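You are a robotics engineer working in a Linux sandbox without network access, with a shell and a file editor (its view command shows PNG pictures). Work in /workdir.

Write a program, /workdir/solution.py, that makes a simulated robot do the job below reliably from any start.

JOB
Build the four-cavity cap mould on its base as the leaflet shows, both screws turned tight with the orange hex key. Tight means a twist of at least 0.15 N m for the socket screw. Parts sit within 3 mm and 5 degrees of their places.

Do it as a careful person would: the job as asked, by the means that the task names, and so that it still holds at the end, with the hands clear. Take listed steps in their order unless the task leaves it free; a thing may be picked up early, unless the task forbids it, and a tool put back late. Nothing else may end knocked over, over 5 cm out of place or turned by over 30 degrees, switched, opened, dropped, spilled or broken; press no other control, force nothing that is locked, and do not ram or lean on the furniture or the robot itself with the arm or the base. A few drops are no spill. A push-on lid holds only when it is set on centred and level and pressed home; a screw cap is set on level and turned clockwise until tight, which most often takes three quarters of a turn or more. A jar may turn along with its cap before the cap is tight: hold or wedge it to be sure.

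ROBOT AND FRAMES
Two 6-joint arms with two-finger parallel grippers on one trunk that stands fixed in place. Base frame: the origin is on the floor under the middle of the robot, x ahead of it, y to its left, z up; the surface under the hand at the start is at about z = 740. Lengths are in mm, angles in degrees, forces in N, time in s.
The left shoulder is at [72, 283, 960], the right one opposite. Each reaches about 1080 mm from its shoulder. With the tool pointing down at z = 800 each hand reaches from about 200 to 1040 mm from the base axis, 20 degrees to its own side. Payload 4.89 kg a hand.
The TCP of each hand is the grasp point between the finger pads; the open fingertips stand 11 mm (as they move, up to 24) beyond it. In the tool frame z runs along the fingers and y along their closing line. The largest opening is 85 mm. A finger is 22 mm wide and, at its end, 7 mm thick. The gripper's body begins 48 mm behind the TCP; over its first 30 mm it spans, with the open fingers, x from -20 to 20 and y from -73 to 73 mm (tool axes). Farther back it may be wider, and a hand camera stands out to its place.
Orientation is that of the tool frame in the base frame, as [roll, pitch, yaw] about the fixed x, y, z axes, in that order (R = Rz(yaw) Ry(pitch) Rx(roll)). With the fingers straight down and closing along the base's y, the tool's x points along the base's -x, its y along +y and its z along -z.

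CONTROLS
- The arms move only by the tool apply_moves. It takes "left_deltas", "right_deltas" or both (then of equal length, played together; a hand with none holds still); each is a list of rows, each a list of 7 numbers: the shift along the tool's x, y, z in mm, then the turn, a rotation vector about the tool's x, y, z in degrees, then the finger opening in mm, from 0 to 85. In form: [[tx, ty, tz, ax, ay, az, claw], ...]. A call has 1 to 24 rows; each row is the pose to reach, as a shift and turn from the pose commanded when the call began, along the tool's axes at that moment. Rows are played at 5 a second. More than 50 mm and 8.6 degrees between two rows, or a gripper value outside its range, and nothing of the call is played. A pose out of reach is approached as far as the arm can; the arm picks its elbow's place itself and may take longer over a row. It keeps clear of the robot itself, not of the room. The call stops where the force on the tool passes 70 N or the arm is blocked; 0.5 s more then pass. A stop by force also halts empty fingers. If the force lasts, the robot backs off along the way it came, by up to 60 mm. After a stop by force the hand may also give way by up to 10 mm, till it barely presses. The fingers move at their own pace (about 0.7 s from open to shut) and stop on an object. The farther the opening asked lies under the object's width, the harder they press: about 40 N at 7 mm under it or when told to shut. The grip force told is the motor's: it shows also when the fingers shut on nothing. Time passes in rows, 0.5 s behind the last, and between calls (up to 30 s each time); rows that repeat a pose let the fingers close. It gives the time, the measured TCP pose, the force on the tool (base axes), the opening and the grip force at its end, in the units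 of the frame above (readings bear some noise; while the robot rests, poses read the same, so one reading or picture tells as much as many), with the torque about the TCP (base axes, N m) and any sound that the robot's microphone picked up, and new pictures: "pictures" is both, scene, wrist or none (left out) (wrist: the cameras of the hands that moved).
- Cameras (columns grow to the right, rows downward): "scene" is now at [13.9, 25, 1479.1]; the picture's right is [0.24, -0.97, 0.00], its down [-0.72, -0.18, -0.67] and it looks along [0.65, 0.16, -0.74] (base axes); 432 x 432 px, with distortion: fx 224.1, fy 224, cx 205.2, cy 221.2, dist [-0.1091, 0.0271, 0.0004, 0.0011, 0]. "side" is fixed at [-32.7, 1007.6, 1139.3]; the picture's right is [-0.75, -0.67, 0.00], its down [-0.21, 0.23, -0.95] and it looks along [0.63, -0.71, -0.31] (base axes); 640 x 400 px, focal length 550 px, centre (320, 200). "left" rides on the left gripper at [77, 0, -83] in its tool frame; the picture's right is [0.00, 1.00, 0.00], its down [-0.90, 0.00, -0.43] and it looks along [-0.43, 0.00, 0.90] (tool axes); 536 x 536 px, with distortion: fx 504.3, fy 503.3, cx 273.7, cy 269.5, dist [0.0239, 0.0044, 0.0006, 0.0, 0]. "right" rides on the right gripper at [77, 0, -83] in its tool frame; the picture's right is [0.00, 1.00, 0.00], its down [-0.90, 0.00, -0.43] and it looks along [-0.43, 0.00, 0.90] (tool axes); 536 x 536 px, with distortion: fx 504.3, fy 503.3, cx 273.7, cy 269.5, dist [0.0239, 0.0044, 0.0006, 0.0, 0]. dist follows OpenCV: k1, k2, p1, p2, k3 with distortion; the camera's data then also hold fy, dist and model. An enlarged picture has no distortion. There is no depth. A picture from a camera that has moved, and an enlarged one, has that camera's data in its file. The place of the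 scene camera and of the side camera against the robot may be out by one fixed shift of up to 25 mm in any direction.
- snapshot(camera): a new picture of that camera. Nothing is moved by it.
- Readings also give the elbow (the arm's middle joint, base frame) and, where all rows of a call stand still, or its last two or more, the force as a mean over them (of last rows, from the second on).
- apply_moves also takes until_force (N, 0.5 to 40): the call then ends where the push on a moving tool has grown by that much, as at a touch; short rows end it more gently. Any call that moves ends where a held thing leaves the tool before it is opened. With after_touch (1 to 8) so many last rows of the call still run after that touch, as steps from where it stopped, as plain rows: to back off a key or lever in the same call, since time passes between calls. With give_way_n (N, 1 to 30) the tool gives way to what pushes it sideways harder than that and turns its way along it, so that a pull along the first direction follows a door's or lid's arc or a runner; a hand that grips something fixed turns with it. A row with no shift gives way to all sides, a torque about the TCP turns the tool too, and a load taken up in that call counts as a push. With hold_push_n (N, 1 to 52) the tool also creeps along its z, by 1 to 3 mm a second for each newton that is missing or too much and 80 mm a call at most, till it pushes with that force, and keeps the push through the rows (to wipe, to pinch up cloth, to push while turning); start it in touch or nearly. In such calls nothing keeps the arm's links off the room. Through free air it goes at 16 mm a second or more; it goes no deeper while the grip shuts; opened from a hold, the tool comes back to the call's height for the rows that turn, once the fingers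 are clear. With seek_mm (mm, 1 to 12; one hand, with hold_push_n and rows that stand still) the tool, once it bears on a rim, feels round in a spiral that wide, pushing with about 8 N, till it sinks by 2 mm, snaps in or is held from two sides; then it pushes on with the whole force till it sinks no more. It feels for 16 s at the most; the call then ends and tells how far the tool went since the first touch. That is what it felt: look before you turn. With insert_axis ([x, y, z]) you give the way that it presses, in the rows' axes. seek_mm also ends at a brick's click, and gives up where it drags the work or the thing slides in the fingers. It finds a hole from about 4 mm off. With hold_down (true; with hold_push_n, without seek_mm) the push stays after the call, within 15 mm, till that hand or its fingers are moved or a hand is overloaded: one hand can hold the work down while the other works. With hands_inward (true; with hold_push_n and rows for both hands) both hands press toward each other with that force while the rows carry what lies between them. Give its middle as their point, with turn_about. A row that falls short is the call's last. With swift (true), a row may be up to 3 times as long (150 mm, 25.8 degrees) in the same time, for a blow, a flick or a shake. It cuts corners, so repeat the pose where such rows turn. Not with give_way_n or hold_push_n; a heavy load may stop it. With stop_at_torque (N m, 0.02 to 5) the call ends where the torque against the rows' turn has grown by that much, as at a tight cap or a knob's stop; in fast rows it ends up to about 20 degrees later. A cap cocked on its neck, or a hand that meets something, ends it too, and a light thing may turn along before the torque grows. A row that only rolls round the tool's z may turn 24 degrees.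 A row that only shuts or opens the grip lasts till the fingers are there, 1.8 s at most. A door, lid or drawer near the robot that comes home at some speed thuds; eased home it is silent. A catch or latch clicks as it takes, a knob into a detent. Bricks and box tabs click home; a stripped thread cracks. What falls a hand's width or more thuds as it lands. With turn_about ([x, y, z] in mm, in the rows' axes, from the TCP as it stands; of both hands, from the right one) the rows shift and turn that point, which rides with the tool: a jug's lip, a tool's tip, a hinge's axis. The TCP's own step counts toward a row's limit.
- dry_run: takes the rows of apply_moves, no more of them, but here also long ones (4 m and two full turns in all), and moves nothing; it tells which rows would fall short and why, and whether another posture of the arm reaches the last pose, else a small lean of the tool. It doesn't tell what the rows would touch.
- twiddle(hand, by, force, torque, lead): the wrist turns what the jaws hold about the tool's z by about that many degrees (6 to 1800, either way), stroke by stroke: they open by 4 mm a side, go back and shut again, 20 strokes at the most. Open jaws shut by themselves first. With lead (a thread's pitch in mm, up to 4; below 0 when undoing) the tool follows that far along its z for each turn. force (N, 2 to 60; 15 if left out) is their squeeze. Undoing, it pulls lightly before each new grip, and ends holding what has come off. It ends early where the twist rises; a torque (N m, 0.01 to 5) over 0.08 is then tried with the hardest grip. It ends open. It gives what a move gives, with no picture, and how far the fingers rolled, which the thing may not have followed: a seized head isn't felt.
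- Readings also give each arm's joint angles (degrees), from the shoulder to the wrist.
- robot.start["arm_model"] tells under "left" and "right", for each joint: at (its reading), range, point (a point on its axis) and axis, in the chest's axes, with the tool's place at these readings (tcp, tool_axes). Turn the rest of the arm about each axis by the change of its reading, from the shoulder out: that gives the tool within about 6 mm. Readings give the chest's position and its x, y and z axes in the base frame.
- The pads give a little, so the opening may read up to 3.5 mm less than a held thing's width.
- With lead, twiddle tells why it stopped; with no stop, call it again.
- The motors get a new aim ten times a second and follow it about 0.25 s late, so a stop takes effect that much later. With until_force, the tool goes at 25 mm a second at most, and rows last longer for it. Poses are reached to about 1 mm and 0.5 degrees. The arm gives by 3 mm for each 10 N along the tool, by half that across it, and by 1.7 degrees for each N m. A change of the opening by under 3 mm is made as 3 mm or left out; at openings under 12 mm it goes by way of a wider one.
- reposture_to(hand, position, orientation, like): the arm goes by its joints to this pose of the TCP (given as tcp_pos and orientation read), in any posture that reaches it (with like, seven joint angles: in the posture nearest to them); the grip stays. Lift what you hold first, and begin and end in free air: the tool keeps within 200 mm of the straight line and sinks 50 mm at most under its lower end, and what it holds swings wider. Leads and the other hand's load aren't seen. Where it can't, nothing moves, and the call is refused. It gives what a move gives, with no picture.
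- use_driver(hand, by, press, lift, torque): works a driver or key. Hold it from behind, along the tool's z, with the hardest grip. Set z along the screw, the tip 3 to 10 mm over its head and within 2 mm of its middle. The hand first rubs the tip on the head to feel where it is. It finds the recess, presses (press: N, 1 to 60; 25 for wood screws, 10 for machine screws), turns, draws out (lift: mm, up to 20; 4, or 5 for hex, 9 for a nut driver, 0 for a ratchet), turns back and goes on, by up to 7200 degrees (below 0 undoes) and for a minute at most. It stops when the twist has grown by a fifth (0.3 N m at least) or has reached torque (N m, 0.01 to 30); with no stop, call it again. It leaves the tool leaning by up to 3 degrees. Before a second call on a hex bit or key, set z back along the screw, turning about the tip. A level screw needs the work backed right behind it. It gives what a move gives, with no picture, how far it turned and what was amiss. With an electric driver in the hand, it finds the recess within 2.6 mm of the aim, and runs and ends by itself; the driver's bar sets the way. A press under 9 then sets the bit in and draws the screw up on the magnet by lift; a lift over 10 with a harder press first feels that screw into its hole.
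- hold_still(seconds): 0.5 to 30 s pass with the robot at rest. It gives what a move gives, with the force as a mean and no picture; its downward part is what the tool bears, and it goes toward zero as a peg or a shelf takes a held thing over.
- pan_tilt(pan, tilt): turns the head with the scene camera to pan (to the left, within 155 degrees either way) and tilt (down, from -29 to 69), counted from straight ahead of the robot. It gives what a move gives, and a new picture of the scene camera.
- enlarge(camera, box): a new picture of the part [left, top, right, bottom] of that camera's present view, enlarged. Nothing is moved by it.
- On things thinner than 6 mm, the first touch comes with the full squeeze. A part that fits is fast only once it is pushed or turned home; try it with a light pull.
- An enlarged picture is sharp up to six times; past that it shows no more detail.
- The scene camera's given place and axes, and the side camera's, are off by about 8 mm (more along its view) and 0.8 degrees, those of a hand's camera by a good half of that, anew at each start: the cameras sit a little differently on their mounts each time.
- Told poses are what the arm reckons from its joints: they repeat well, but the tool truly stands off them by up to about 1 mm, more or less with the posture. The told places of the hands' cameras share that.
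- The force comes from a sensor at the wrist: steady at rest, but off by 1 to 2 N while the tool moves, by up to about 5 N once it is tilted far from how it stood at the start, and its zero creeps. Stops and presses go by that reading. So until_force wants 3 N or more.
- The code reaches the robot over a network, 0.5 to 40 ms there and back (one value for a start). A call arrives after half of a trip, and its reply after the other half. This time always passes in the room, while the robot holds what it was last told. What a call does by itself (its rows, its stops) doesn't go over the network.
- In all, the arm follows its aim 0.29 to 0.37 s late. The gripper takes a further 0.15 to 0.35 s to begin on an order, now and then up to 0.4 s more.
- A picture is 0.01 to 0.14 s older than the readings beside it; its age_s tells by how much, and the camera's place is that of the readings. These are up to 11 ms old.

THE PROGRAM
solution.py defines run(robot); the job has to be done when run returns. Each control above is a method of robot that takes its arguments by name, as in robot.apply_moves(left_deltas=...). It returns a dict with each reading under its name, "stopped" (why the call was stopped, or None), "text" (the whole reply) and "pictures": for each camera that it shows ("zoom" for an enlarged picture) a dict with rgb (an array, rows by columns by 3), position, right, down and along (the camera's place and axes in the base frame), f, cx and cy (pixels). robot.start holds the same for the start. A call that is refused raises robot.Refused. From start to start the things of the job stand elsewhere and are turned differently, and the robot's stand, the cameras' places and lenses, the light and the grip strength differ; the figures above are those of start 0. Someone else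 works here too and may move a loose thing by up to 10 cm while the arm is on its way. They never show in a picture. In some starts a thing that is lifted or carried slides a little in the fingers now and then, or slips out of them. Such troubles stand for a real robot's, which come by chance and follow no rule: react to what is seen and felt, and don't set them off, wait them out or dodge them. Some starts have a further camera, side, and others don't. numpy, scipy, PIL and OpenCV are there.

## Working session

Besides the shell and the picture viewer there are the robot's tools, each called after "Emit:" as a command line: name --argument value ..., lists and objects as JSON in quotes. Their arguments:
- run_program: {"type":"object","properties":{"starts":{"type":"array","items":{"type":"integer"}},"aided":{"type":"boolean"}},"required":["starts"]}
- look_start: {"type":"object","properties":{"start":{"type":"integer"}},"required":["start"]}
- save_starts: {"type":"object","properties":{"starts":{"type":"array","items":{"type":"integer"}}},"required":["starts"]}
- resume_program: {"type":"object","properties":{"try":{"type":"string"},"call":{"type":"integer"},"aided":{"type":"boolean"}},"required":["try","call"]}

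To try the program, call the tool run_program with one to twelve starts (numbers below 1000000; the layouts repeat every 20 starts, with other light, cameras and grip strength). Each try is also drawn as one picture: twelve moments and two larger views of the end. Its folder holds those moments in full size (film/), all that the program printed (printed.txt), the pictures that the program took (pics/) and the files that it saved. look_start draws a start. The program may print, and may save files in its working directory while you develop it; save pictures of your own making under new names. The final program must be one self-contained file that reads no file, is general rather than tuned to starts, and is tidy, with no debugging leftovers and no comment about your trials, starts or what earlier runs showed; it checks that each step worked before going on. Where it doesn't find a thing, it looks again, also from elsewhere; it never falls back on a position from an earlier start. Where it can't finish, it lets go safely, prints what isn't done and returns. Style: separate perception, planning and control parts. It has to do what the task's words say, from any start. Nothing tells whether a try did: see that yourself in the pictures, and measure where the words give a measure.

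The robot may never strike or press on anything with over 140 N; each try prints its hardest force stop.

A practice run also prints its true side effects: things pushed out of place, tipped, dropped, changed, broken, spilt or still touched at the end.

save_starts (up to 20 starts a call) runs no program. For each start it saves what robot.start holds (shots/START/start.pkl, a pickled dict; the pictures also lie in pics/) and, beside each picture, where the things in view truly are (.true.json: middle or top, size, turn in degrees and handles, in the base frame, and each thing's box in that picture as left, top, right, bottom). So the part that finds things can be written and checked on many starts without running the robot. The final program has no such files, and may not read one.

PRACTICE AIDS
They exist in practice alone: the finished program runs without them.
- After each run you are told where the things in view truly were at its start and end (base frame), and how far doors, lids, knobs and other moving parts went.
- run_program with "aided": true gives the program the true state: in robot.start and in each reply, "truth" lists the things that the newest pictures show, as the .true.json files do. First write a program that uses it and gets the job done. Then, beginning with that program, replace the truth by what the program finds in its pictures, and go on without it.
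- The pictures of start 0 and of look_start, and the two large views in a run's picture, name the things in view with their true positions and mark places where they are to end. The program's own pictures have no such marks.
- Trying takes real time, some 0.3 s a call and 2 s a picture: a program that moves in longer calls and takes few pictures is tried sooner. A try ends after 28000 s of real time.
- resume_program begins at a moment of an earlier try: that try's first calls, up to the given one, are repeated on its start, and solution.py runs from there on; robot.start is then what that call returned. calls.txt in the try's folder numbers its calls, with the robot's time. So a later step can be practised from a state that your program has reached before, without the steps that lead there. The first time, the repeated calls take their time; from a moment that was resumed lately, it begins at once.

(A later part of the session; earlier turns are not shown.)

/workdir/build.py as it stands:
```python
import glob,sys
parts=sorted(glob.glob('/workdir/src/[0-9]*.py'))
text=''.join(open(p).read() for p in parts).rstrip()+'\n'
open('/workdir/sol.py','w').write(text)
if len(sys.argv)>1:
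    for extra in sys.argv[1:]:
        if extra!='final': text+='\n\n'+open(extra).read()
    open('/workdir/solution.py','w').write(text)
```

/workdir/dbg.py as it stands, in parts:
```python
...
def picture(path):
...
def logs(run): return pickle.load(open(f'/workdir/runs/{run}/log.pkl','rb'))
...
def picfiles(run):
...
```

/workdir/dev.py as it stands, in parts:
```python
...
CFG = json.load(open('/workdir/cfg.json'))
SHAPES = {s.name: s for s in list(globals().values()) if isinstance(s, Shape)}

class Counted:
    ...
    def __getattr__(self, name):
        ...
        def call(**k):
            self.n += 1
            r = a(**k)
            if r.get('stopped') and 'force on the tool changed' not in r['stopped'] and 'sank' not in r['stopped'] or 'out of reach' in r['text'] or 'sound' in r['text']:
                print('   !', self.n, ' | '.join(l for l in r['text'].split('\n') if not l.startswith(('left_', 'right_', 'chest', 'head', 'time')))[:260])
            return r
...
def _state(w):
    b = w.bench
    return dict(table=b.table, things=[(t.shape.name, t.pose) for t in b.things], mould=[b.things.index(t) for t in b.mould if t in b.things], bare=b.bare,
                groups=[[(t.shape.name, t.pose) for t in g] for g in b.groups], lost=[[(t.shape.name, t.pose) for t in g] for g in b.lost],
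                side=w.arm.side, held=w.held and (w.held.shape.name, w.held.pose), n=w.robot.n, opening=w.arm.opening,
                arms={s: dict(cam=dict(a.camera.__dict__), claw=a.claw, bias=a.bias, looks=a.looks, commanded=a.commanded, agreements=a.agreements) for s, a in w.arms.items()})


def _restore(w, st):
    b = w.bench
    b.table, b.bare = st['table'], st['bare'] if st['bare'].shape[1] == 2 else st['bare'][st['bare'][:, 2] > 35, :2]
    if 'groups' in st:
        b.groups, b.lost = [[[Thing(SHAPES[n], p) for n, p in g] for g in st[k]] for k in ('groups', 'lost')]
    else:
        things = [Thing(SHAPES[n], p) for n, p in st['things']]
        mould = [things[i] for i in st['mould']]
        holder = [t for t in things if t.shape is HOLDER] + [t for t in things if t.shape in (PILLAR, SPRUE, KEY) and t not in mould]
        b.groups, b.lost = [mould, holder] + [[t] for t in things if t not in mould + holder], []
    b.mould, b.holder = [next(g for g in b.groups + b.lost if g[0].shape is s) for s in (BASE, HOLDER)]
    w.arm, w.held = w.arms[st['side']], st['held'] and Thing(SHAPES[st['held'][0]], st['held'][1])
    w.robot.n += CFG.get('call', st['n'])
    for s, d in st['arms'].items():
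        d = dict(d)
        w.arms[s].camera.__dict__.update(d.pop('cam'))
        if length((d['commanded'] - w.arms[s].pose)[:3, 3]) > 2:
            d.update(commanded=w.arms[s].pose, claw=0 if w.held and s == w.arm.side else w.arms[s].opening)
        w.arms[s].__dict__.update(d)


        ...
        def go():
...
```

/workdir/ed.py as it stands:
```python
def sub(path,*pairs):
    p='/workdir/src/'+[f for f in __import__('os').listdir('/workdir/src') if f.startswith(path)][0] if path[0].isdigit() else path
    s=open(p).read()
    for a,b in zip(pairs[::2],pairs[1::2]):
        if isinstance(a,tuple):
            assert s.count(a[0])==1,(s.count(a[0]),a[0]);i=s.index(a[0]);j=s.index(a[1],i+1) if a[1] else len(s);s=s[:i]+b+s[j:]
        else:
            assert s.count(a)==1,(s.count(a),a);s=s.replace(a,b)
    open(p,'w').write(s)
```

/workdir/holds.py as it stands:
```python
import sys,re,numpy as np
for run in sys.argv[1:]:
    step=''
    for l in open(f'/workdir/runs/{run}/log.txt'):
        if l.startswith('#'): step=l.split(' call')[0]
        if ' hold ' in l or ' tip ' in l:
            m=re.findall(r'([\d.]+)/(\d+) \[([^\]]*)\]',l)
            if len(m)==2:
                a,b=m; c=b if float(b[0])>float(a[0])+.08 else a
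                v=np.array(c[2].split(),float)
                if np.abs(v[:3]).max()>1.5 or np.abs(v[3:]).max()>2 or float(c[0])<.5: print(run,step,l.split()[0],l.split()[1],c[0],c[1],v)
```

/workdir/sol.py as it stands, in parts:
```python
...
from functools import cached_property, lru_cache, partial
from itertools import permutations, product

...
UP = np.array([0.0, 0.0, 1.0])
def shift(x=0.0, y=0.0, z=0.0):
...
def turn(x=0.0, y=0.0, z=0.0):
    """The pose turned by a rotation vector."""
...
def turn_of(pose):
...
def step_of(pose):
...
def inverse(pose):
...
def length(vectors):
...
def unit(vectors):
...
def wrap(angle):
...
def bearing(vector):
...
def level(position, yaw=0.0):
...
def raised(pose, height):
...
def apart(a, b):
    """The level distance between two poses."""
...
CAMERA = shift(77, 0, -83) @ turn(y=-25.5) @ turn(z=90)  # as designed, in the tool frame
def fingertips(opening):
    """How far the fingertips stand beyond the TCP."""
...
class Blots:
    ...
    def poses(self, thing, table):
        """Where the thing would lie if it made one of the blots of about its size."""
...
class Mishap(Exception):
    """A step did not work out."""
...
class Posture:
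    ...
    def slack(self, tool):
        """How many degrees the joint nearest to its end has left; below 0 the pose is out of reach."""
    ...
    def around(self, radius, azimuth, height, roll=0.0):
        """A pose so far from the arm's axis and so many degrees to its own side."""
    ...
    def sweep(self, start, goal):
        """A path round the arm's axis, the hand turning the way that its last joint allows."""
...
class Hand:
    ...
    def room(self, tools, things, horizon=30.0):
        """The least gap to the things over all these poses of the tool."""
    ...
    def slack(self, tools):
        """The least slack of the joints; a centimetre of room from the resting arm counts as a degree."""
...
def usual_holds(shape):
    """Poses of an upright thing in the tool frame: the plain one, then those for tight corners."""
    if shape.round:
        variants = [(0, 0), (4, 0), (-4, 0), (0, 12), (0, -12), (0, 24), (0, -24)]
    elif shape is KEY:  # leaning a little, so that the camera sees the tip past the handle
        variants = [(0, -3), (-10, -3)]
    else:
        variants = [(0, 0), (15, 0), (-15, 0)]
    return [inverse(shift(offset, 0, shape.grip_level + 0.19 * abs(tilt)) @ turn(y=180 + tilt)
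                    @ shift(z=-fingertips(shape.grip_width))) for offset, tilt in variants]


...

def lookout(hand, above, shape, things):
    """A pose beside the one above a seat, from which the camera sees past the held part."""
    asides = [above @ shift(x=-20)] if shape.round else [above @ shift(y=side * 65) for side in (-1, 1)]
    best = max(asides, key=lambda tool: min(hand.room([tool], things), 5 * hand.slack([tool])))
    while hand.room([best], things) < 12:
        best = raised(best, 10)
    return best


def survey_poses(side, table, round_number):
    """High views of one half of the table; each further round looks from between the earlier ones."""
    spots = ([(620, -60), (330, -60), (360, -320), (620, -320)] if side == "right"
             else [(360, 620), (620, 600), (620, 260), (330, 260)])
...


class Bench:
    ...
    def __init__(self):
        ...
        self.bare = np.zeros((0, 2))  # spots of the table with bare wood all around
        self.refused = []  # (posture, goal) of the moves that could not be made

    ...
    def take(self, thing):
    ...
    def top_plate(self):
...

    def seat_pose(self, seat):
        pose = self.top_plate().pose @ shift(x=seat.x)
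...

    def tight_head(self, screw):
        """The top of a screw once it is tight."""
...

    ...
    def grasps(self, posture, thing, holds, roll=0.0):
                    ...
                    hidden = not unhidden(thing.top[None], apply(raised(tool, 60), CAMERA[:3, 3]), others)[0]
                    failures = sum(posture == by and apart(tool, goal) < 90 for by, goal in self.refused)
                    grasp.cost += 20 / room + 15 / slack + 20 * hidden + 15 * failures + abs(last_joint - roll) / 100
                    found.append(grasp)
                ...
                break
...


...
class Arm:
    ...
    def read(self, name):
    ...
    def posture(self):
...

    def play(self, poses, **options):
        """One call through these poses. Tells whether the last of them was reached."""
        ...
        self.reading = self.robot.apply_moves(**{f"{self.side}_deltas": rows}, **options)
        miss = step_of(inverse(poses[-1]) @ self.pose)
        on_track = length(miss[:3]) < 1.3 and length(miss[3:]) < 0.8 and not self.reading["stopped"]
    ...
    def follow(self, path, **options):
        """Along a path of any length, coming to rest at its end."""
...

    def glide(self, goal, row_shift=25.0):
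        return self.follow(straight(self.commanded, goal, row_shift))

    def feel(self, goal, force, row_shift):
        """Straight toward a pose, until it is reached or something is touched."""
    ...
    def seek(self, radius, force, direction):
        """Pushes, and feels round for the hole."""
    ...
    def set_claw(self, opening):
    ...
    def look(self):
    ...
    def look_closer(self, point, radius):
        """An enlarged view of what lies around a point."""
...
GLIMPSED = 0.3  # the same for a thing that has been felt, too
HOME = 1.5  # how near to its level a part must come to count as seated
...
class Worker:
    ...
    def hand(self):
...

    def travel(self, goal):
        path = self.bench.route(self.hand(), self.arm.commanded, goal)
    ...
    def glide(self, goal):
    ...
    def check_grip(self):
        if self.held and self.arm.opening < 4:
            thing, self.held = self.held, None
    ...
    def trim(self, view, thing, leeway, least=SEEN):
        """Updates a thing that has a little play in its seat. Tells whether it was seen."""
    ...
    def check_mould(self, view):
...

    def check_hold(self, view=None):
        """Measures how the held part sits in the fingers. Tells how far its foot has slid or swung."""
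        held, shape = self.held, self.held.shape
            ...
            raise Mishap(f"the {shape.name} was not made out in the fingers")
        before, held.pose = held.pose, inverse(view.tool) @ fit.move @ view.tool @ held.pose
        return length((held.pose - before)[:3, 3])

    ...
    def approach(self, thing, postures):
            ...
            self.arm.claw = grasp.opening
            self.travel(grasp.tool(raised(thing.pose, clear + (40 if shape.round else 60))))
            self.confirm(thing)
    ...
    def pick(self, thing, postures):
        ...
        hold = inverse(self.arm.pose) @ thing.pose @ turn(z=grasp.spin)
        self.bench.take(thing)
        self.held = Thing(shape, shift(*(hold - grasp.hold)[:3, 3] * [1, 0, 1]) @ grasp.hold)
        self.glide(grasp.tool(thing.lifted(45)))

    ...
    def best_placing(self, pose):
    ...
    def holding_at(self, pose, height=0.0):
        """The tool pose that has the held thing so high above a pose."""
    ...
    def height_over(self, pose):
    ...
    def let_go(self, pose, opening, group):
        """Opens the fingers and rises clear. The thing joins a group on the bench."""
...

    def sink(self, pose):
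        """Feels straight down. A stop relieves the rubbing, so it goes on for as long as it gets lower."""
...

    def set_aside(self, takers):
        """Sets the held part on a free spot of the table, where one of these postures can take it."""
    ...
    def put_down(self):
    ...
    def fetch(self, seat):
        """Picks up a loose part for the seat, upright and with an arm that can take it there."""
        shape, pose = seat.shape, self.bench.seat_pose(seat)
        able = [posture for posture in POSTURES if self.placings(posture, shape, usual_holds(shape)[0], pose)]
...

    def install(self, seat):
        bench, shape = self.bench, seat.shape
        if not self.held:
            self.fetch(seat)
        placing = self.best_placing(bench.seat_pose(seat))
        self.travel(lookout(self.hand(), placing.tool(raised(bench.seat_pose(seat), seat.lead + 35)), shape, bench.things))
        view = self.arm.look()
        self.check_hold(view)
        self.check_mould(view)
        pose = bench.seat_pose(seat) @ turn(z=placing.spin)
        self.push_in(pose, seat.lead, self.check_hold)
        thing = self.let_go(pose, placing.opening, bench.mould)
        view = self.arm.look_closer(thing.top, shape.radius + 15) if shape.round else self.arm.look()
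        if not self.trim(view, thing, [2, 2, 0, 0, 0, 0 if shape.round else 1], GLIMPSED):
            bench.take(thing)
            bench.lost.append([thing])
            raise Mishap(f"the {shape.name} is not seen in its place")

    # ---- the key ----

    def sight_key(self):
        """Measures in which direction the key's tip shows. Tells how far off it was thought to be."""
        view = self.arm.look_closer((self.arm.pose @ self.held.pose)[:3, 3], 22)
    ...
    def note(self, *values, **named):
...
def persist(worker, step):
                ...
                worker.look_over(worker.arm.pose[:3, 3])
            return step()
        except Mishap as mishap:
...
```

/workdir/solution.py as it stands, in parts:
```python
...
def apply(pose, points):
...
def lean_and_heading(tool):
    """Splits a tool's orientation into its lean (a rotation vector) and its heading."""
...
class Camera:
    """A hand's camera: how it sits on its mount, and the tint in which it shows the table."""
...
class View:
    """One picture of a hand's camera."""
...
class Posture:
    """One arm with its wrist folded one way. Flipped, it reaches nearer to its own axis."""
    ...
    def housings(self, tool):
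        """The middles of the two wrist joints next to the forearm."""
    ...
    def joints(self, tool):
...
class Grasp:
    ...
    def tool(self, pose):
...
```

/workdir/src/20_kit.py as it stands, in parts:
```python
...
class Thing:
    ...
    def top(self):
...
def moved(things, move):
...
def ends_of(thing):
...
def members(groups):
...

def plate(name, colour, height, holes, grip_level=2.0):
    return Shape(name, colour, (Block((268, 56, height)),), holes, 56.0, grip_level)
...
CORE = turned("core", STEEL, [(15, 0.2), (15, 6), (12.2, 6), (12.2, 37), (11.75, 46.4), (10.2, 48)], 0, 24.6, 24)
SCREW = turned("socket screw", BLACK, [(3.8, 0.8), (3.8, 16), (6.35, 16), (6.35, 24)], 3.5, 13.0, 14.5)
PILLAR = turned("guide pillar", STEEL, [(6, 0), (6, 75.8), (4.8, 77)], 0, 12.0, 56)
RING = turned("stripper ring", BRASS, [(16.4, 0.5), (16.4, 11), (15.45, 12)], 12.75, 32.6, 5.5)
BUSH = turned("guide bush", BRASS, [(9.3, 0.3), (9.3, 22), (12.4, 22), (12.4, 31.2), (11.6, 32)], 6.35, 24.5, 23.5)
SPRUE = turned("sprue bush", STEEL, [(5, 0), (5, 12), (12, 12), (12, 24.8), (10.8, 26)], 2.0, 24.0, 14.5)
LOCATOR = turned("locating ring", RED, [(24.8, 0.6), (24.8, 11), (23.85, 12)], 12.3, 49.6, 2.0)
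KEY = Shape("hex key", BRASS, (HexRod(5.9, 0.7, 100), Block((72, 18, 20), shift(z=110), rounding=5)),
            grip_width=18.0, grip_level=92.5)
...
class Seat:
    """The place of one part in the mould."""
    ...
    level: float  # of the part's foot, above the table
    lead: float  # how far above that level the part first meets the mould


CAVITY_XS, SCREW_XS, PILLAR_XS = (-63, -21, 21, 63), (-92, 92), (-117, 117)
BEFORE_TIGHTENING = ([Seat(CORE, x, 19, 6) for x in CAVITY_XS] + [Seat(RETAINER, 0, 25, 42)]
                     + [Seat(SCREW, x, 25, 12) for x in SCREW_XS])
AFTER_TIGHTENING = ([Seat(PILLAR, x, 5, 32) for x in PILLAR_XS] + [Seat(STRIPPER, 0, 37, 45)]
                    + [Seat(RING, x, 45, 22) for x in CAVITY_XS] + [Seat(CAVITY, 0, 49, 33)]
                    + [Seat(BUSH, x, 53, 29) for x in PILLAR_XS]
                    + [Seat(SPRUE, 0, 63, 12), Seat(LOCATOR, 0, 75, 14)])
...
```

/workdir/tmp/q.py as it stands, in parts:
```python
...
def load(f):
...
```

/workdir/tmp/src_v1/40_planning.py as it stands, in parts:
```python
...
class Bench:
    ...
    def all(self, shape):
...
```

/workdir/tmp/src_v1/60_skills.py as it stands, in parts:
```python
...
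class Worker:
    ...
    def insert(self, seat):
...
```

```bash
cd /workdir && cat > tmp/t.py <<'EOF'
import sys,re; sys.path.insert(0,'/workdir')
from dbg import *
for r in (40,43,44,45):
    run=f'027_start{r}'; L=logs(run); txt=open(f'/workdir/runs/{run}/log.txt').read()
    steps={}
    for m in re.finditer(r'^#(\d+) .* call (\d+)',txt,re.M): steps.setdefault(int(m[1]),int(m[2]))
    def mould(n,which=-1):
        st=[s for k,_,s in L if k<=n][which]; return [st['things'][i] for i in st['mould']],st
    S=[p for a,p in mould(steps[14])[0] if a=='stripper plate'][0]
    inv=inverse(S)
    f=lambda p:(inv@p)[:2,3].round(2)
    p1=[p for a,p in mould(steps[12])[0] if 'pillar' in a][-1];p2=[p for a,p in mould(steps[13])[0] if 'pillar' in a][-1]
    h=lambda n:(mould(n)[1]['side'],round(bearing((inv@mould(n)[1]['arms'][mould(n)[1]['side']]['commanded'])[:2,0])))
    print(run,'pillars',f(p1),h(steps[12]),f(p2),h(steps[13]),'stripper tool',h(steps[14]))
    last=None
    for k,what,st in L:
        m=[st['things'][i] for i in st['mould']]
        for name in ('mould base','core retainer plate','stripper plate'):
            pass
    for s in range(1,19):
        m,st=mould(steps[s+1]-1) if s+1 in steps else (None,None)
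        if m: print('  ',s,h(steps[s+1]-1),*[f"{a[:6]} {f(p)} {wrap(2*bearing((inv@p)[:2,0]))/2:.2f}" for a,p in m if 'plate' in a or 'base' in a]) if s in (1,4,5,7,9,11,12,13,14,15,17) else 0
EOF
python3 tmp/t.py
```

```text
027_start40 pillars [-116.85    0.72] ('left', 0) [116.72   0.82] ('left', 180) stripper tool ('left', -180)
   1 ('left', 0) mould  [0.   0.78] 0.34
   4 ('left', -180) mould  [-0.04  0.81] 0.32
   5 ('left', -180) mould  [-0.06  0.72] 0.34
   7 ('left', -180) mould  [0.18 0.89] 0.33 core r [0.41 0.88] 0.10
   9 ('left', -104) mould  [0.31 0.99] 0.33 core r [-0.33  0.69] 0.03
   11 ('left', 0) mould  [-0.28  0.94] 0.35 core r [-0.92  0.64] 0.05
   12 ('left', 180) mould  [0.27 0.87] 0.35 core r [0.7  0.53] -0.07
   13 ('left', 180) mould  [0.27 0.87] 0.35 core r [0. 0.] -0.00
   14 ('left', -180) mould  [0.27 0.87] 0.35 core r [-0.  0.] 0.00 stripp [-0.41  1.31] 0.18
   15 ('left', -180) mould  [0.17 0.89] 0.36 core r [-0.1   0.02] 0.01 stripp [-0.64  1.34] 0.22
   17 ('right', -180) mould  [0.14 1.23] 0.41 core r [-0.13  0.36] 0.06 stripp [-0.81  1.24] 0.41
027_start43 pillars [-117.1     0.24] ('left', 0) [116.56   0.25] ('left', -180) stripper tool ('left', 180)
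   1 ('left', 0) mould  [-0.19 -0.31] -0.11
   4 ('left', 180) mould  [ 0.12 -0.45] -0.12
   5 ('left', 180) mould  [-0.13 -0.57] -0.12
   7 ('left', 180) mould  [ 0.03 -0.21] -0.13 core r [ 0.33 -0.04] -0.06
   9 ('left', -104) mould  [-0.03  0.08] -0.12 core r [-0.32  0.05] 0.13
   11 ('left', 0) mould  [-0.42  0.1 ] -0.09 core r [-0.7   0.08] 0.15
   12 ('left', -180) mould  [-0.22 -0.13] -0.08 core r [0.11 0.09] 0.04
   13 ('left', -180) mould  [-0.22 -0.13] -0.08 core r [-0.44  0.04] 0.10
   14 ('left', 0) mould  [-0.22 -0.07] -0.08 core r [0.   0.06] -0.00 stripp [ 0.21 -0.34] -0.10
   15 ('left', 0) mould  [-0.41  0.07] -0.12 core r [-0.2   0.19] -0.04 stripp [ 0.21 -0.22] -0.11
   17 ('left', 180) mould  [-0.41  0.21] -0.06 core r [-0.19  0.34] 0.02 stripp [ 0.38 -0.09] -0.09
027_start44 pillars [117.72   1.16] ('left', 0) [-115.75    0.56] ('left', 0) stripper tool ('left', -180)
   1 ('left', 0) mould  [0.62 0.64] 0.14
   4 ('left', 0) mould  [0.63 0.57] 0.13
   5 ('left', 0) mould  [0.89 0.89] 0.15
   7 ('left', 0) mould  [0.46 0.81] 0.15 core r [0.24 0.87] 0.02
   9 ('right', -87) mould  [ 0.29 -1.03] 0.06 core r [ 0.77 -1.28] -0.12
   11 ('left', 0) mould  [0.95 1.12] 0.13 core r [1.43 0.86] -0.05
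   12 ('left', 0) mould  [0.78 0.69] 0.13 core r [0.55 0.47] 0.14
   13 ('left', -180) mould  [0.78 0.69] 0.13 core r [1.25 0.7 ] 0.07
   14 ('left', 0) mould  [0.78 0.75] 0.12 core r [-0.    0.06] -0.01 stripp [ 0.22 -0.03] 0.07
   15 ('left', 0) mould  [0.64 0.56] 0.11 core r [-0.14 -0.14] -0.03 stripp [ 0.6  -0.14] 0.08
027_start45 pillars [-117.52    0.16] ('left', -180) [116.02   0.46] ('left', 180) stripper tool ('left', 180)
   1 ('left', 180) mould  [-1.06 -0.47] -0.02
   4 ('left', -180) mould  [-1.21 -0.27] -0.07
   5 ('left', 180) mould  [-1.18 -0.58] -0.06
   7 ('right', 0) mould  [-0.64  0.77] 0.01 core r [0.18 1.39] -0.00
   9 ('right', 18) mould  [-0.31  0.96] 0.08 core r [-0.11  0.97] 0.21
   11 ('left', -180) mould  [-1.34 -0.47] -0.02 core r [-1.14 -0.45] 0.12
   12 ('left', 180) mould  [-0.94 -0.18] -0.01 core r [-0.12  0.42] -0.01
   13 ('left', -180) mould  [-0.94 -0.18] -0.01 core r [-0.98  0.37] 0.05
   14 ('left', 180) mould  [-0.94 -0.58] -0.04 core r [-0.  -0.4] -0.03 stripp [-0.25 -0.12] -0.16
   15 ('left', 180) mould  [-0.84 -0.37] -0.05 core r [ 0.1  -0.19] -0.03 stripp [0.21 0.25] -0.15
   17 ('right', 0) mould  [-0.85  0.79] 0.05 core r [0.09 0.97] 0.06 stripp [-0.22  1.28] 0.00
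```

```bash
cd /workdir && cat > tmp/t.py <<'EOF'
import sys,re; sys.path.insert(0,'/workdir')
from dbg import *
run='027_start44'
P=Posture('right')
for k,p in picfiles(run)[-2:]:
    v=View(picture(p),Camera(),85); print(k,v.tool[:3,3],lean_and_heading(v.tool),P.joints(v.tool),[h-P.root for h in P.housings(v.tool)],apply(v.tool,[80,0,-98])-P.root)
st=pickle.load(open(f'/workdir/runs/{run}/states.pkl','rb'))[18];t=st['arms']['right']['commanded']
print(t[:3,3],lean_and_heading(t),P.joints(t),[h-P.root for h in P.housings(t)],apply(t,[80,0,-98])-P.root)
EOF
python3 tmp/t.py; ls tmp/*.py | head -60; grep -l dry_run tmp/*.py *.py runs/*/solution.py 2>/dev/null | head; python3 -c "
import pickle;d=pickle.load(open('/workdir/shots/0/start.pkl','rb'));import json;print(json.dumps(d['arm_model']['right'])[:1500])"
```

```text
435 [ 315.22 -385.91  964.59] (array([15.08,  1.1 , -0.  ]), np.float64(-85.4710829774728)) [-37.18 -37.24   0.   139.4   92.04  78.71  47.29] [array([181.36,  30.63, 255.78]), array([104.61, -70.56, 255.78])] [250.95  85.58 120.06]
437 [ 310.55 -397.51  964.56] (array([-8.6 , 12.34,  0.  ]), np.float64(34.58802767815663)) [-14.88 -27.13   0.   135.4   98.41 101.42 -48.48] [array([206.87,  83.69, 255.38]), array([174.26, -39.06, 255.38])] [207.81  -6.82 119.96]
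[ 222.77 -421.72  856.42] (array([-7.27,  6.76,  0.  ]), np.float64(79.11051606343737)) [ -35.3   -51.01    0.    160.42  108.08   99.83 -114.3 ] [array([109.58,  86.6 , 137.12]), array([ 36.18, -17.05, 137.12])] [159.85 -67.17   4.64]
tmp/cal.py
tmp/e.py
tmp/e1.py
tmp/e2.py
tmp/e3.py
tmp/ik.py
tmp/q.py
tmp/s1.py
tmp/t.py
tmp/t1.py
tmp/t2.py
tmp/t3.py
tmp/t4.py
tmp/t5.py
tmp/t6.py
tmp/t7.py
tmp/t8.py
tmp/x1.py
runs/005_start1/solution.py
runs/006_start1/solution.py
{"at": [10.23, 13.0, 0.0, 83.24, 96.26, 90.01, 10.25], "range": [[-170.0, 170.0], [-95.0, 112.0], [0.0, 0.0], [2.0, 164.0], [-66.0, 273.0], [-170.0, 170.0], [-175.0, 175.0]], "point": [[60.0, -420.0, 0.0], [35.5, -284.2, 0.0], [35.5, -284.2, 0.0], [152.9, -396.1, 414.1], [536.3, -326.9, 371.5], [513.8, -201.9, 371.5], [612.2, -184.1, 271.5]], "axis": [[0.0, 0.0, 1.0], [-0.1777, 0.9841, 0.0], [0.0, 0.0, 0.0], [-0.1777, 0.9841, 0.0], [0.1777, -0.9841, 0.0], [-0.9841, -0.1777, -0.0004], [0.0004, 0.0, -1.0]], "slides": [false, false, false, false, false, false, false], "tcp": [612.3, -184.2, 129.5], "tool_axes": [[-1.0, 0.0002, -0.0004], [0.0002, 1.0, 0.0], [0.0004, 0.0, -1.0]]}
```

View /workdir/start0/pics/000_side.png

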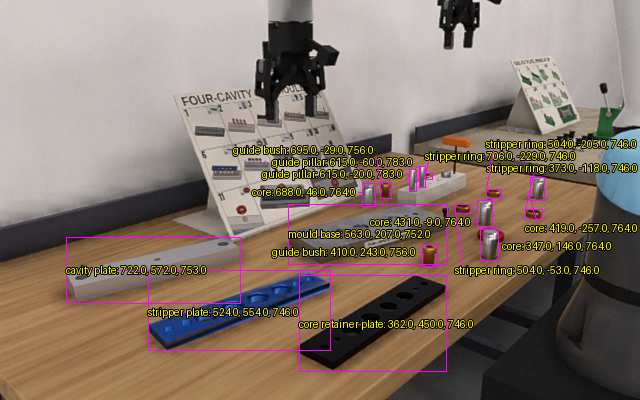

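```bash
cd /workdir && grep -n -B8 -A6 dry_run runs/006_start1/solution.py | tail -40; ls runs/005_start1 runs/006_start1; head -c 1500 runs/005_start1/printed.txt; echo; head -c 1200 runs/006_start1/printed.txt
```

```text
7-        put(L,C+s*E+off,z+25,seek=5)
8-        L.grip(40)
9-    L.move([*L.p[:2],900]);L.move([380,480,900],down(-83),claw=85)
10-    q=L.st['last']['left_joint angles'];print(q)
11-    like=[q[0],q[1],0,q[3]-15,q[1]+q[3]-15-180,-90,q[6]+180 if q[6]<0 else q[6]-180]
12-    r=robot.reposture_to(hand='left',position=[380,480,900],orientation=[180,0,97],like=like);L.st['last']=r;L.say('rep');print(r['left_joint angles'])
13-    for tgt,psi in [([255,412,762],-74),([225,412,762],-74),([269,523,762],-83),([587,210,860],-88),([453,212,860],-90),([600,150,860],-90),([343,121,860],34),([343,121,860],-146)]:
14-        d=L.R.T@(np.array(tgt)-L.p);a=Rot.from_matrix(L.R.T@down(psi)).as_rotvec(degrees=True)
15:        r=robot.dry_run(left_deltas=[[*map(float,d),*map(float,a),85]]);print(tgt,r['text'])
16-    L.move([269,523,830],down(-83));L.snap()
runs/005_start1:
calls.txt
film
film.png
pics
printed.txt
solution.py

runs/006_start1:
calls.txt
film
film.png
pics
printed.txt
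solution.py
{'stopped': None, 'left hand would fall short': "row 1 (row 1: the arm would meet the robot's body; short by 82.0 mm and 14.0 degrees; another posture of the arm reaches the last pose)", 'pictures': {}}
{'stopped': None, 'left hand would fall short': "row 1 (row 1: the arm would meet the robot's body; short by 82.0 mm and 20.0 degrees; another posture of the arm reaches the last pose)", 'pictures': {}}
{'stopped': None, 'left hand would fall short': "row 1 (row 1: the arm would meet the robot's body; short by 60.0 mm and 11.0 degrees; another posture of the arm reaches the last pose)", 'pictures': {}}
grip t 8.4 [373.4  28.8 787.6] [180.0, 0.0, 180.0] F [-0.1  0.   0.6] T [-0.03 -0.02  0.01] w 24.8 40.8 
up t 9.9 [373.5  28.8 849.9] [180.0, 0.0, 180.0] F [-0.3  0.6 -2.4] T [-0.07 -0.05 -0.01] w 24.8 40.3 
3 t 13.8 [454.1 277.4 817.6] [-179.8, 0.3, -90.5] F [-0.3  0.1 -1.6] T [-0.02 -0.03  0.  ] w 24.8 40.9 
    t 16.3 [454.3 277.5 812.5] [-179.9, 0.3, -90.5] F [-0.2  0.1  0.1] T [0.01 0.   0.01] w 24.8 40.8 stopped in row 10 (left hand): the force on the tool changed by as much as was asked; the commanded pose now lies on the row's line, as far along as the tool got
    stopped in row 10 (left hand): the force on the tool changed by as much as was asked; the commanded 
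2 t 17.1 [454.1 277.4 816.4] [179.6, 0.1, -91.0] F [-0.2  0.4 -2.2] T [-0.05 -0.02 -0.01] w 24.8 41.1 
    t 19.5 [454.6 277.4 812.4] [179.8, -0.3, -90.5] F [0.1 0.6 0.6] T [-0.1   0.03  0.01] w 24.8 40.7 stopp
grip t 46.0 [292.8 286.8 787.1] [179.7, -0.1, -179.7] F [-0.3  0.5  0.3] T [-0.04  0.02  0.01] w 24.8 
 touch t 53.5 [455.6 232.8 811.9] [-179.6, 0.2, -90.2] F [-0.1  0.4  1.2] T [-0.05 -0.04  0.02] w 24.8 stopped in row 5 (left hand): touch
 seek t 57.9 [453.6 231.5 806.3] [179.9, -0.1, -90.6] F [-0.3  0.4  1.5] T [-0.03  0.1   0.02] w 24.8 the left tool went since the first touch: [-2.1, -1.2, -5.9] | stopped in row 4 (left hand): it sank and bears again, or is held from two sides; the commanded pose is now the measured one
grip t 67.2 [ 306.4 -163.8  786.8] [179.8, -0.1, -180.0] F [0.7 0.5 0.4] T [-0.08  0.1   0.02] w 24.3 
 touch t 74.3 [453.9 187.9 811.3] [-180.0, -0.2, -90.9] F [-0.2  1.3  2.9] T [ 0.    0.08 -0.01] w 24.3 
 seek t 79.7 [453.8 190.3 805.5] [179.9, 0.1, -90.2] F [-0.8  1.2  1.3] T [-0.08 -0.07  0.02] w 24.3 the left tool went since the first touch: [0.0, 2.1, -6.0] | stopped in row 4 (left hand): it sank and bears again, or is held from two sides; the commanded pose is now the measured one
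grip t 88.8 [ 588.2 -154.7  787.1] [180.0, 0.0, -179.6] F [0.3 0.3 0.9] T [-0.1   0.06  0.01] w 24.8 
 touch t 96.2 [451.  150.7 811.9] [179.7, 0.0, -90.7] F [-0.9  0.8  2.4
```

```bash
cd /workdir && cp -r src tmp/src_v3 && cat > tmp/e.py <<'EOF'
import sys; sys.path.insert(0,'/workdir')
from ed import sub
sub('20',
'grip_level=2.0):','grip_level=1.5):',
'3.5, 13.0, 14.5)','3.5, 13.0, 13.5)',
'12.75, 32.6, 5.5)','12.75, 32.6, 1.5)',
'6.35, 24.5, 23.5)','6.35, 24.5, 19)',
'12.3, 49.6, 2.0)','12.3, 49.6, 1.5)',
'''    lead: float  # how far above that level the part first meets the mould
''','''    lead: float  # how far above that level the part first meets the mould
    proud: float = 0.0  # how far above it the fingers run out of room and have to let go
''',
'Seat(RING, x, 45, 22)','Seat(RING, x, 45, 22, 3)',
'Seat(BUSH, x, 53, 29)','Seat(BUSH, x, 53, 29, 3.5)')
sub('40',
('def lookout(','def survey_poses'),
'''def lookout(hand, above, things):
    """A pose beside the one above a seat, from which the camera sees past a small held part."""
    tool = above @ shift(x=-20)
    while hand.room([tool], things) < 12:
        tool = raised(tool, 10)
    return tool


def pin_lookout(hand, above, target, things):
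    """The pose nearest to the one above a seat from which the camera sees a target beside a held plate."""
    tools = []
    for depth, aside, row in product((140, 170, 210, 260), (-0.43, 0.43), (-0.3, -0.1, 0.05)):
        tools.append(shift(*target - apply(above @ CAMERA, depth * np.array([aside, row, 1]))) @ above)
    return min(tools, key=lambda tool: length((tool - above)[:3, 3])
               + 1000 * (hand.room([tool], things) < 22 or hand.slack([tool]) < 2))


''',
'''        self.refused = []''','''        self.seated = {}  # the thing that was put in each seat
        self.refused = []''',
('    def seat_pose(','    def tight_head'),
'''    def pins(self):
        """The two outermost parts that the next plate goes over."""
        pins = sorted((thing for thing in self.mould if thing.shape in (CORE, PILLAR)),
                      key=lambda thing: thing.top @ self.mould[0].pose[:3, 0])
        return pins[0], pins[-1]

    def vacated(self):
        return [seat for seat, thing in self.seated.items() if thing not in self.mould]

    def seat_pose(self, seat):
        if seat.shape.round:
            pose = self.top_plate().pose @ shift(x=seat.x)
            return level([*pose[:2, 3], self.table + seat.level], bearing(pose[:2, 0]))
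        first, last = (pin.top[:2] for pin in self.pins())
        return level([*(first + last) / 2, self.table + seat.level], bearing(last - first))

''',
'''                    failures = sum(posture == by and apart(tool, goal) < 90 for by, goal in self.refused)
                    grasp.cost += 20 / room + 15 / slack + 20 * hidden + 15 * failures''',
'''                    failures = sum(2 + tool[:3, 0] @ goal[:3, 0] for by, goal in self.refused
                                   if by == posture and apart(tool, goal) < 90)
                    grasp.cost += 20 / room + 15 / slack + 20 * hidden + 7 * failures''')
sub('50',
('    def play(self','        miss = step_of'),
'''    def rows(self, poses):
        return {f"{self.side}_deltas": [[*map(float, step_of(inverse(self.commanded) @ pose)), float(self.claw)]
                                        for pose in poses]}

    def can_follow(self, path):
        """Asks the robot. Rows tell turns only up to half a turn, so the rest of the path goes unasked."""
        asked = list(takewhile(lambda pose: length(turn_of(inverse(self.commanded) @ pose)) < 170, path))
        return "would fall short" not in self.robot.dry_run(**self.rows(asked[::-1 - len(asked) // 24][::-1]))["text"]

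    def play(self, poses, **options):
        """One call through these poses. Tells whether the last of them was reached."""
        self.reading = self.robot.apply_moves(**self.rows(poses), **options)
''',
'''    def feel(self''','''    def settle(self, goal):
        """Comes down onto a pose in steps, each making up for how far the joints lagged in the last."""
        for height in (8, 4, 0):
            self.glide(raised(goal, height) @ inverse(self.pose) @ self.commanded)

    def feel(self''')
sub('10','import permutations, product','import permutations, product, takewhile')
EOF
python3 tmp/e.py; grep -h -i "short\|reach" runs/006_start1/printed.txt | cut -c1-300 | tail -8
```

```text
[255, 412, 762] every row is in reach
[225, 412, 762] left hand would fall short: row 1 (row 1: the arm would meet the robot's body; short by 26.0 mm and 1.0 degrees; no clear posture reaches the last pose from here; it does with the tool turned by [-4.0, 14.0, 0.0] degrees about the base axes)
[269, 523, 762] every row is in reach
[587, 210, 860] every row is in reach
[453, 212, 860] every row is in reach
[600, 150, 860] left hand would fall short: row 1 (row 1: joint 4 at its end (1 is at the shoulder); short by 26.0 mm and 1.0 degrees; another posture of the arm reaches the last pose)
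[343, 121, 860] left hand would fall short: row 1 (row 1: joint 6 at its end (1 is at the shoulder); short by 138.0 mm and 44.0 degrees; another posture of the arm reaches the last pose)
[343, 121, 860] every row is in reach
```

```bash
cd /workdir && cat > tmp/e.py <<'EOF'
import sys; sys.path.insert(0,'/workdir')
from ed import sub
sub('10',', takewhile','')
sub('50',
('    def rows(self','    def play('),
'''    def rows(self, poses):
        steps = np.array([step_of(inverse(self.commanded) @ pose) for pose in poses])
        for earlier, later in zip(steps[:, 3:], steps[1:, 3:]):
            if length(later - earlier) > 180:  # past half a turn
                later -= 360 * unit(later)
        return {f"{self.side}_deltas": [[*step, float(self.claw)] for step in steps.tolist()]}

    def can_follow(self, path):
        sparse = path[::-1 - len(path) // 24][::-1]
        return "would fall short" not in self.robot.dry_run(**self.rows(sparse))["text"]

''')
sub('60',
('    def travel(self','    def glide('),
'''    def travel(self, goal, onward=()):
        """Goes to a pose from which the arm can also reach the onward ones, if need be first away from the trunk."""
        arm, route = self.arm, partial(self.bench.route, self.hand())
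        for stops in ([], [shift(x=120) @ arm.commanded]):
            legs = [route(*ends) for ends in zip([arm.commanded, *stops], [*stops, goal])]
            if all(legs) and arm.can_follow([*members(legs), *onward]):
                arrived = arm.follow(members(legs))
                self.check_grip()
                if arrived:
                    return
        self.bench.refused.append((arm.posture, goal))
        raise Mishap(f"the {arm.side} arm has no clear way")

''',
'''if self.held and self.arm.opening < 4:''','''if self.held and (self.arm.opening < 4 or "left the tool" in str(self.arm.reading["stopped"])):''',
'''    def check_hold(self, view=None):
        """Measures how the held part sits in the fingers. Tells how far its foot has slid or swung."""''',
'''    def check_seated(self, thing):
        shape = thing.shape
        view = self.arm.look_closer(thing.top, shape.radius + 15) if shape.round else self.arm.look()
        if not self.trim(view, thing, [2, 2, 0, 0, 0, 0 if shape.round else 1], GLIMPSED):
            self.bench.take(thing)
            self.bench.lost.append([thing])
            raise Mishap(f"the {shape.name} is not seen in its place")

    def check_pins(self, above):
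        """Measures the tops of the two parts over which the held plate has to go."""
        for pin in self.bench.pins():
            self.travel(pin_lookout(self.hand(), above, pin.top, self.bench.things))
            if not self.trim(self.arm.look_closer(pin.top, pin.shape.radius + 15), pin, [4, 4, 0, 0, 0, 0]):
                self.put_down()
                self.travel(raised(self.arm.posture.above(pin.pose), pin.shape.height + 40))
                self.check_mould(self.arm.look())
                self.check_seated(pin)
                raise Mishap(f"the {pin.shape.name} was not seen beside the plate")

    def check_hold(self):
        """Measures how the held part sits in the fingers. Tells how far its foot has slid or swung."""''',
'''        if shape.round:
            view = self.arm.look_closer(apply(self.arm.pose, held.middle), np.hypot(shape.radius, shape.height / 2) + 14)
        view = view or self.arm.look()
''','''        extent = np.hypot(shape.radius, shape.height / 2) + 14
        view = self.arm.look_closer(apply(self.arm.pose, held.middle), extent) if shape.round else self.arm.look()
''',
'''        before, held.pose = held.pose, inverse(view.tool) @ fit.move @ view.tool @ held.pose
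        return length((held.pose - before)[:3, 3])''',
'''        before, held.pose = ends_of(held), inverse(view.tool) @ fit.move @ view.tool @ held.pose
        return length(np.subtract(ends_of(held), before)[:, :3, 3]).max()''',
'''clear + (40 if shape.round else 60))))''','''clear + (40 if shape.round else 60))), [grasp.tool(thing.pose)])''',
('    def sink(self','    def set_aside'),
'''    def sink(self, pose, slide):
        """Feels down for as long as the held thing gets lower, setting it straight if it slides."""
        for force in (6, 8, 8, 8):
            gap = self.height_over(pose)
            self.feel(raised(self.arm.commanded, -max(gap, 0) - 3), force)
            self.note("touch", self.height_over(pose), self.arm.read("force"), (self.arm.pose - self.holding_at(pose))[:2, 3])
            if abs(self.height_over(pose)) < HOME:
                break
            if slide() > 2.0:
                if moved([self.held], self.arm.pose)[0].tilt > 6:
                    raise Mishap(f"the {self.held.shape.name} has turned in the fingers")
                self.glide(self.holding_at(pose, self.height_over(pose) + 2))
            elif not HOME < self.height_over(pose) < gap - 0.5:
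                break

    def push_in(self, pose, lead, slide, spare=0.0):
        """Lowers the held thing into its hole, or over its pins, to a pose or to so much below it."""
        shape = self.held.shape
        self.glide(self.holding_at(pose, max(self.height_over(pose), lead + 15)))
        self.arm.settle(self.holding_at(pose, lead + 7))
        try:
            if shape is not KEY and not shape.round:
                self.feel(raised(self.arm.commanded, -11), 4)
                if slide() > 2.0:
                    raise Mishap(f"the {shape.name} caught at one end")
            self.sink(pose, slide)
            for radius in (3, 4, 5):
                if self.height_over(pose) > HOME:
                    self.arm.seek(radius, 15, -UP)
                    self.check_grip()
                    self.note("seek", self.height_over(pose), (self.arm.pose - self.holding_at(pose))[:2, 3])
                    self.sink(pose, slide)
            if not -2.5 - spare < (gap := self.height_over(pose)) < HOME:
                raise Mishap(f"the {shape.name} stopped {gap:.1f} mm from its level")
        except Mishap:
            self.glide(raised(self.arm.commanded, lead + 10))
            raise

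    def press_home(self, thing):
        """Presses on a sleeve with both fingertips, one on each side of its bore."""
        arm, opening = self.arm, 2 * thing.shape.holes[0][1] + 2
        tool = shift(*thing.top - apply(arm.commanded, fingertips(opening) * UP)) @ arm.commanded
        arm.claw = opening
        self.glide(raised(tool, 20))
        self.feel(raised(tool, -4), 10)
        self.note("press", (arm.pose - tool)[2, 3])
        if (arm.pose - tool)[2, 3] > HOME:
            arm.seek(1.5, 15, -UP)
            self.note("press seek", (arm.pose - tool)[2, 3])
        gap = (arm.pose - tool)[2, 3]
        self.glide(raised(tool, 45))
        arm.set_claw(thing.shape.grip_width + 16)
        return gap

''',
('    def install(self','    # ---- the key'),
'''    def install(self, seat):
        bench, shape = self.bench, seat.shape
        if not self.held or self.held.shape is not shape:
            self.put_down()
            self.fetch(seat)
        placing = self.best_placing(raised(bench.seat_pose(seat), seat.proud))
        above = placing.tool(raised(bench.seat_pose(seat), seat.lead + 35))
        if shape.round:
            self.travel(lookout(self.hand(), above, bench.things), [raised(above, -seat.lead - 35)])
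            self.check_mould(self.arm.look())
        else:
            self.check_pins(above)
            self.travel(above, [raised(above, -seat.lead - 35)])
        self.check_hold()
        pose = bench.seat_pose(seat) @ turn(z=placing.spin)
        self.push_in(raised(pose, seat.proud), seat.lead - seat.proud, self.check_hold, seat.proud)
        thing = bench.seated[seat] = self.let_go(pose, placing.opening, bench.mould)
        if seat.proud:
            self.press_home(thing)
        self.check_seated(thing)

''',
'''        shape, pose = seat.shape, self.bench.seat_pose(seat)''','''        shape, pose = seat.shape, raised(self.bench.seat_pose(seat), seat.proud)''')
sub('60','''            self.bench.take(thing)
            self.bench.lost.append([thing])
            raise Mishap(f"the {shape.name} is not seen''','''            self.bench.take(thing)
            self.bench.lost.append([thing])
            raise Mishap(f"the {shape.name} is not seen''',
'''        bench, shape = self.bench, seat.shape
        if not self.held or''','''        bench, shape = self.bench, seat.shape
        if bench.seated.get(seat) in bench.mould:
            return
        if not self.held or''')
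sub('70','''            return step()''','''            for seat in worker.bench.vacated():
                worker.install(seat)
            return step()''')
EOF
python3 tmp/e.py && python3 build.py dev.py && cat > tmp/s1.py <<'EOF'
a=w.arm
for goal in [a.posture.around(450,0,1000,150),a.posture.around(450,20,1000,-150),a.posture.around(170,0,900,110),a.posture.around(500,0,1000,160)]:
    path=a.posture.sweep(a.commanded,goal)[1:]
    t=time.time();ok=a.can_follow(path);print(len(path),ok,time.time()-t, a.robot.dry_run(**a.rows(path[::3]))['text'][:200])
    if ok: print(a.follow(path))
EOF
echo '{"step":0,"script":"s1.py"}' > cfg.json
```

```text
(no output)
```

Emit:
run_program --starts '[40]'

```text
start 40: the program ran to its end; ended at 28 s after 18 calls; force stops 0; side effects: none; picture: runs/030_start40/film.png
truly, at the start (base frame, mm): mould base middle [563.0, 207.0, 752.0], turned -105.0 degrees; core retainer plate middle [362.0, 450.0, 746.0], turned -89.0 degrees; stripper plate middle [524.0, 554.0, 746.0], turned -99.0 degrees; cavity plate middle [722.0, 572.0, 753.0], turned 76.0 degrees; core middle [688.0, 46.0, 764.0], turned 9.0 degrees; stripper ring middle [373.0, -118.0, 746.0], turned 98.0 degrees; core middle [347.0, 146.0, 764.0], turned -172.0 degrees; stripper ring middle [706.0, -229.0, 746.0], turned -107.0 degrees; core middle [431.0, -9.0, 764.0], turned 103.0 degrees; stripper ring middle [504.0, -53.0, 746.0], turned -118.0 degrees; core middle [419.0, -257.0, 764.0], turned 45.0 degrees; stripper ring middle [504.0, -205.0, 746.0], turned -47.0 degrees; guide pillar middle [615.0, -20.0, 783.0], turned -90.0 degrees; guide bush middle [410.0, 243.0, 756.0], turned 140.0 degrees; guide pillar middle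 [615.0, -60.0, 783.0], turned -90.0 degrees; guide bush middle [695.0, -29.0, 756.0], turned 23.0 degrees
truly, at the end (base frame, mm): mould base middle [563.0, 207.0, 752.0], turned -105.0 degrees; core retainer plate middle [362.0, 450.0, 746.0], turned -89.0 degrees; stripper plate middle [524.0, 554.0, 746.0], turned -99.0 degrees; cavity plate middle [722.0, 572.0, 753.0], turned 76.0 degrees; core middle [688.0, 46.0, 764.0], turned 9.0 degrees; stripper ring middle [373.0, -118.0, 746.0], turned 98.0 degrees; core middle [347.0, 146.0, 764.0], turned -172.0 degrees; stripper ring middle [706.0, -229.0, 746.0], turned -107.0 degrees; core middle [431.0, -9.0, 764.0], turned 103.0 degrees; stripper ring middle [504.0, -53.0, 746.0], turned -118.0 degrees; core middle [419.0, -257.0, 764.0], turned 45.0 degrees; stripper ring middle [504.0, -205.0, 746.0], turned -47.0 degrees; guide pillar middle [615.0, -20.0, 783.0], turned -90.0 degrees; guide bush middle [410.0, 243.0, 756.0], turned 140.0 degrees; guide pillar middle [615.0, -60.0, 783.0], turned -90.0 degrees; guide bush middle [695.0, -29.0, 756.0], turned 23.0 degrees
21 True 0.2026684284210205 every row is in reach
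True
36 True 0.18808221817016602 every row is in reach
True
35 False 0.2992222309112549 left hand would fall short: row 11, 12 (row 11: the arm would meet the robot's body; short by 11.0 mm and 10.0 degrees; no clear posture reaches the last pose from here; it
37 True 0.1942126750946045 every row is in reach
True
The mould is built. | seeks 0 | real 27 s
```

```bash
cd /workdir && echo '{}' > cfg.json && python3 - <<'EOF'
import re
s=open('dev.py').read()
s=s.replace("side=w.arm.side, held=","seated=[(SEATS.index(s), b.mould.index(t)) for s, t in b.seated.items() if t in b.mould], side=w.arm.side, held=")
s=s.replace("    w.arm, w.held =","    b.seated = {SEATS[i]: b.mould[j] for i, j in st.get('seated', [])}\n    w.arm, w.held =")
s=s.replace("SHAPES = {","SEATS = BEFORE_TIGHTENING + AFTER_TIGHTENING\nSHAPES = {")
s=s.replace("or 'out of reach' in r['text']","or 'out of reach' in r['text'] or 'fall short' in r['text']")
s=s.replace("('left_', 'right_', 'chest', 'head', 'time')","('left_', 'right_', 'chest', 'head', 'time', 'left joints', 'right joints')")
open('dev.py','w').write(s)
EOF
python3 build.py dev.py; cat > sumry.sh <<'EOF'
#!/bin/bash
for d in /workdir/runs/$1*; do echo "== $(basename $d) strokes $(grep -c stroke $d/log.txt)"; awk '/^#/{s=$1} / touch | seek | press /{ if ($2!="key" && ($2!="touch" || $3>1 || $3<-1.2) && ($2!="press" || $3>0.8 || $3<-0.8)) printf "%s%s %s; ", s, $2=="touch"?"":" "$2, $3=="seek"?"S"$4:$3}' $d/log.txt; echo; grep '!' $d/log.txt | grep -v "torque grew" | cut -c1-170; python3 /workdir/holds.py $(basename $d); done
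EOF
chmod +x sumry.sh
```

```text
(no output)
```

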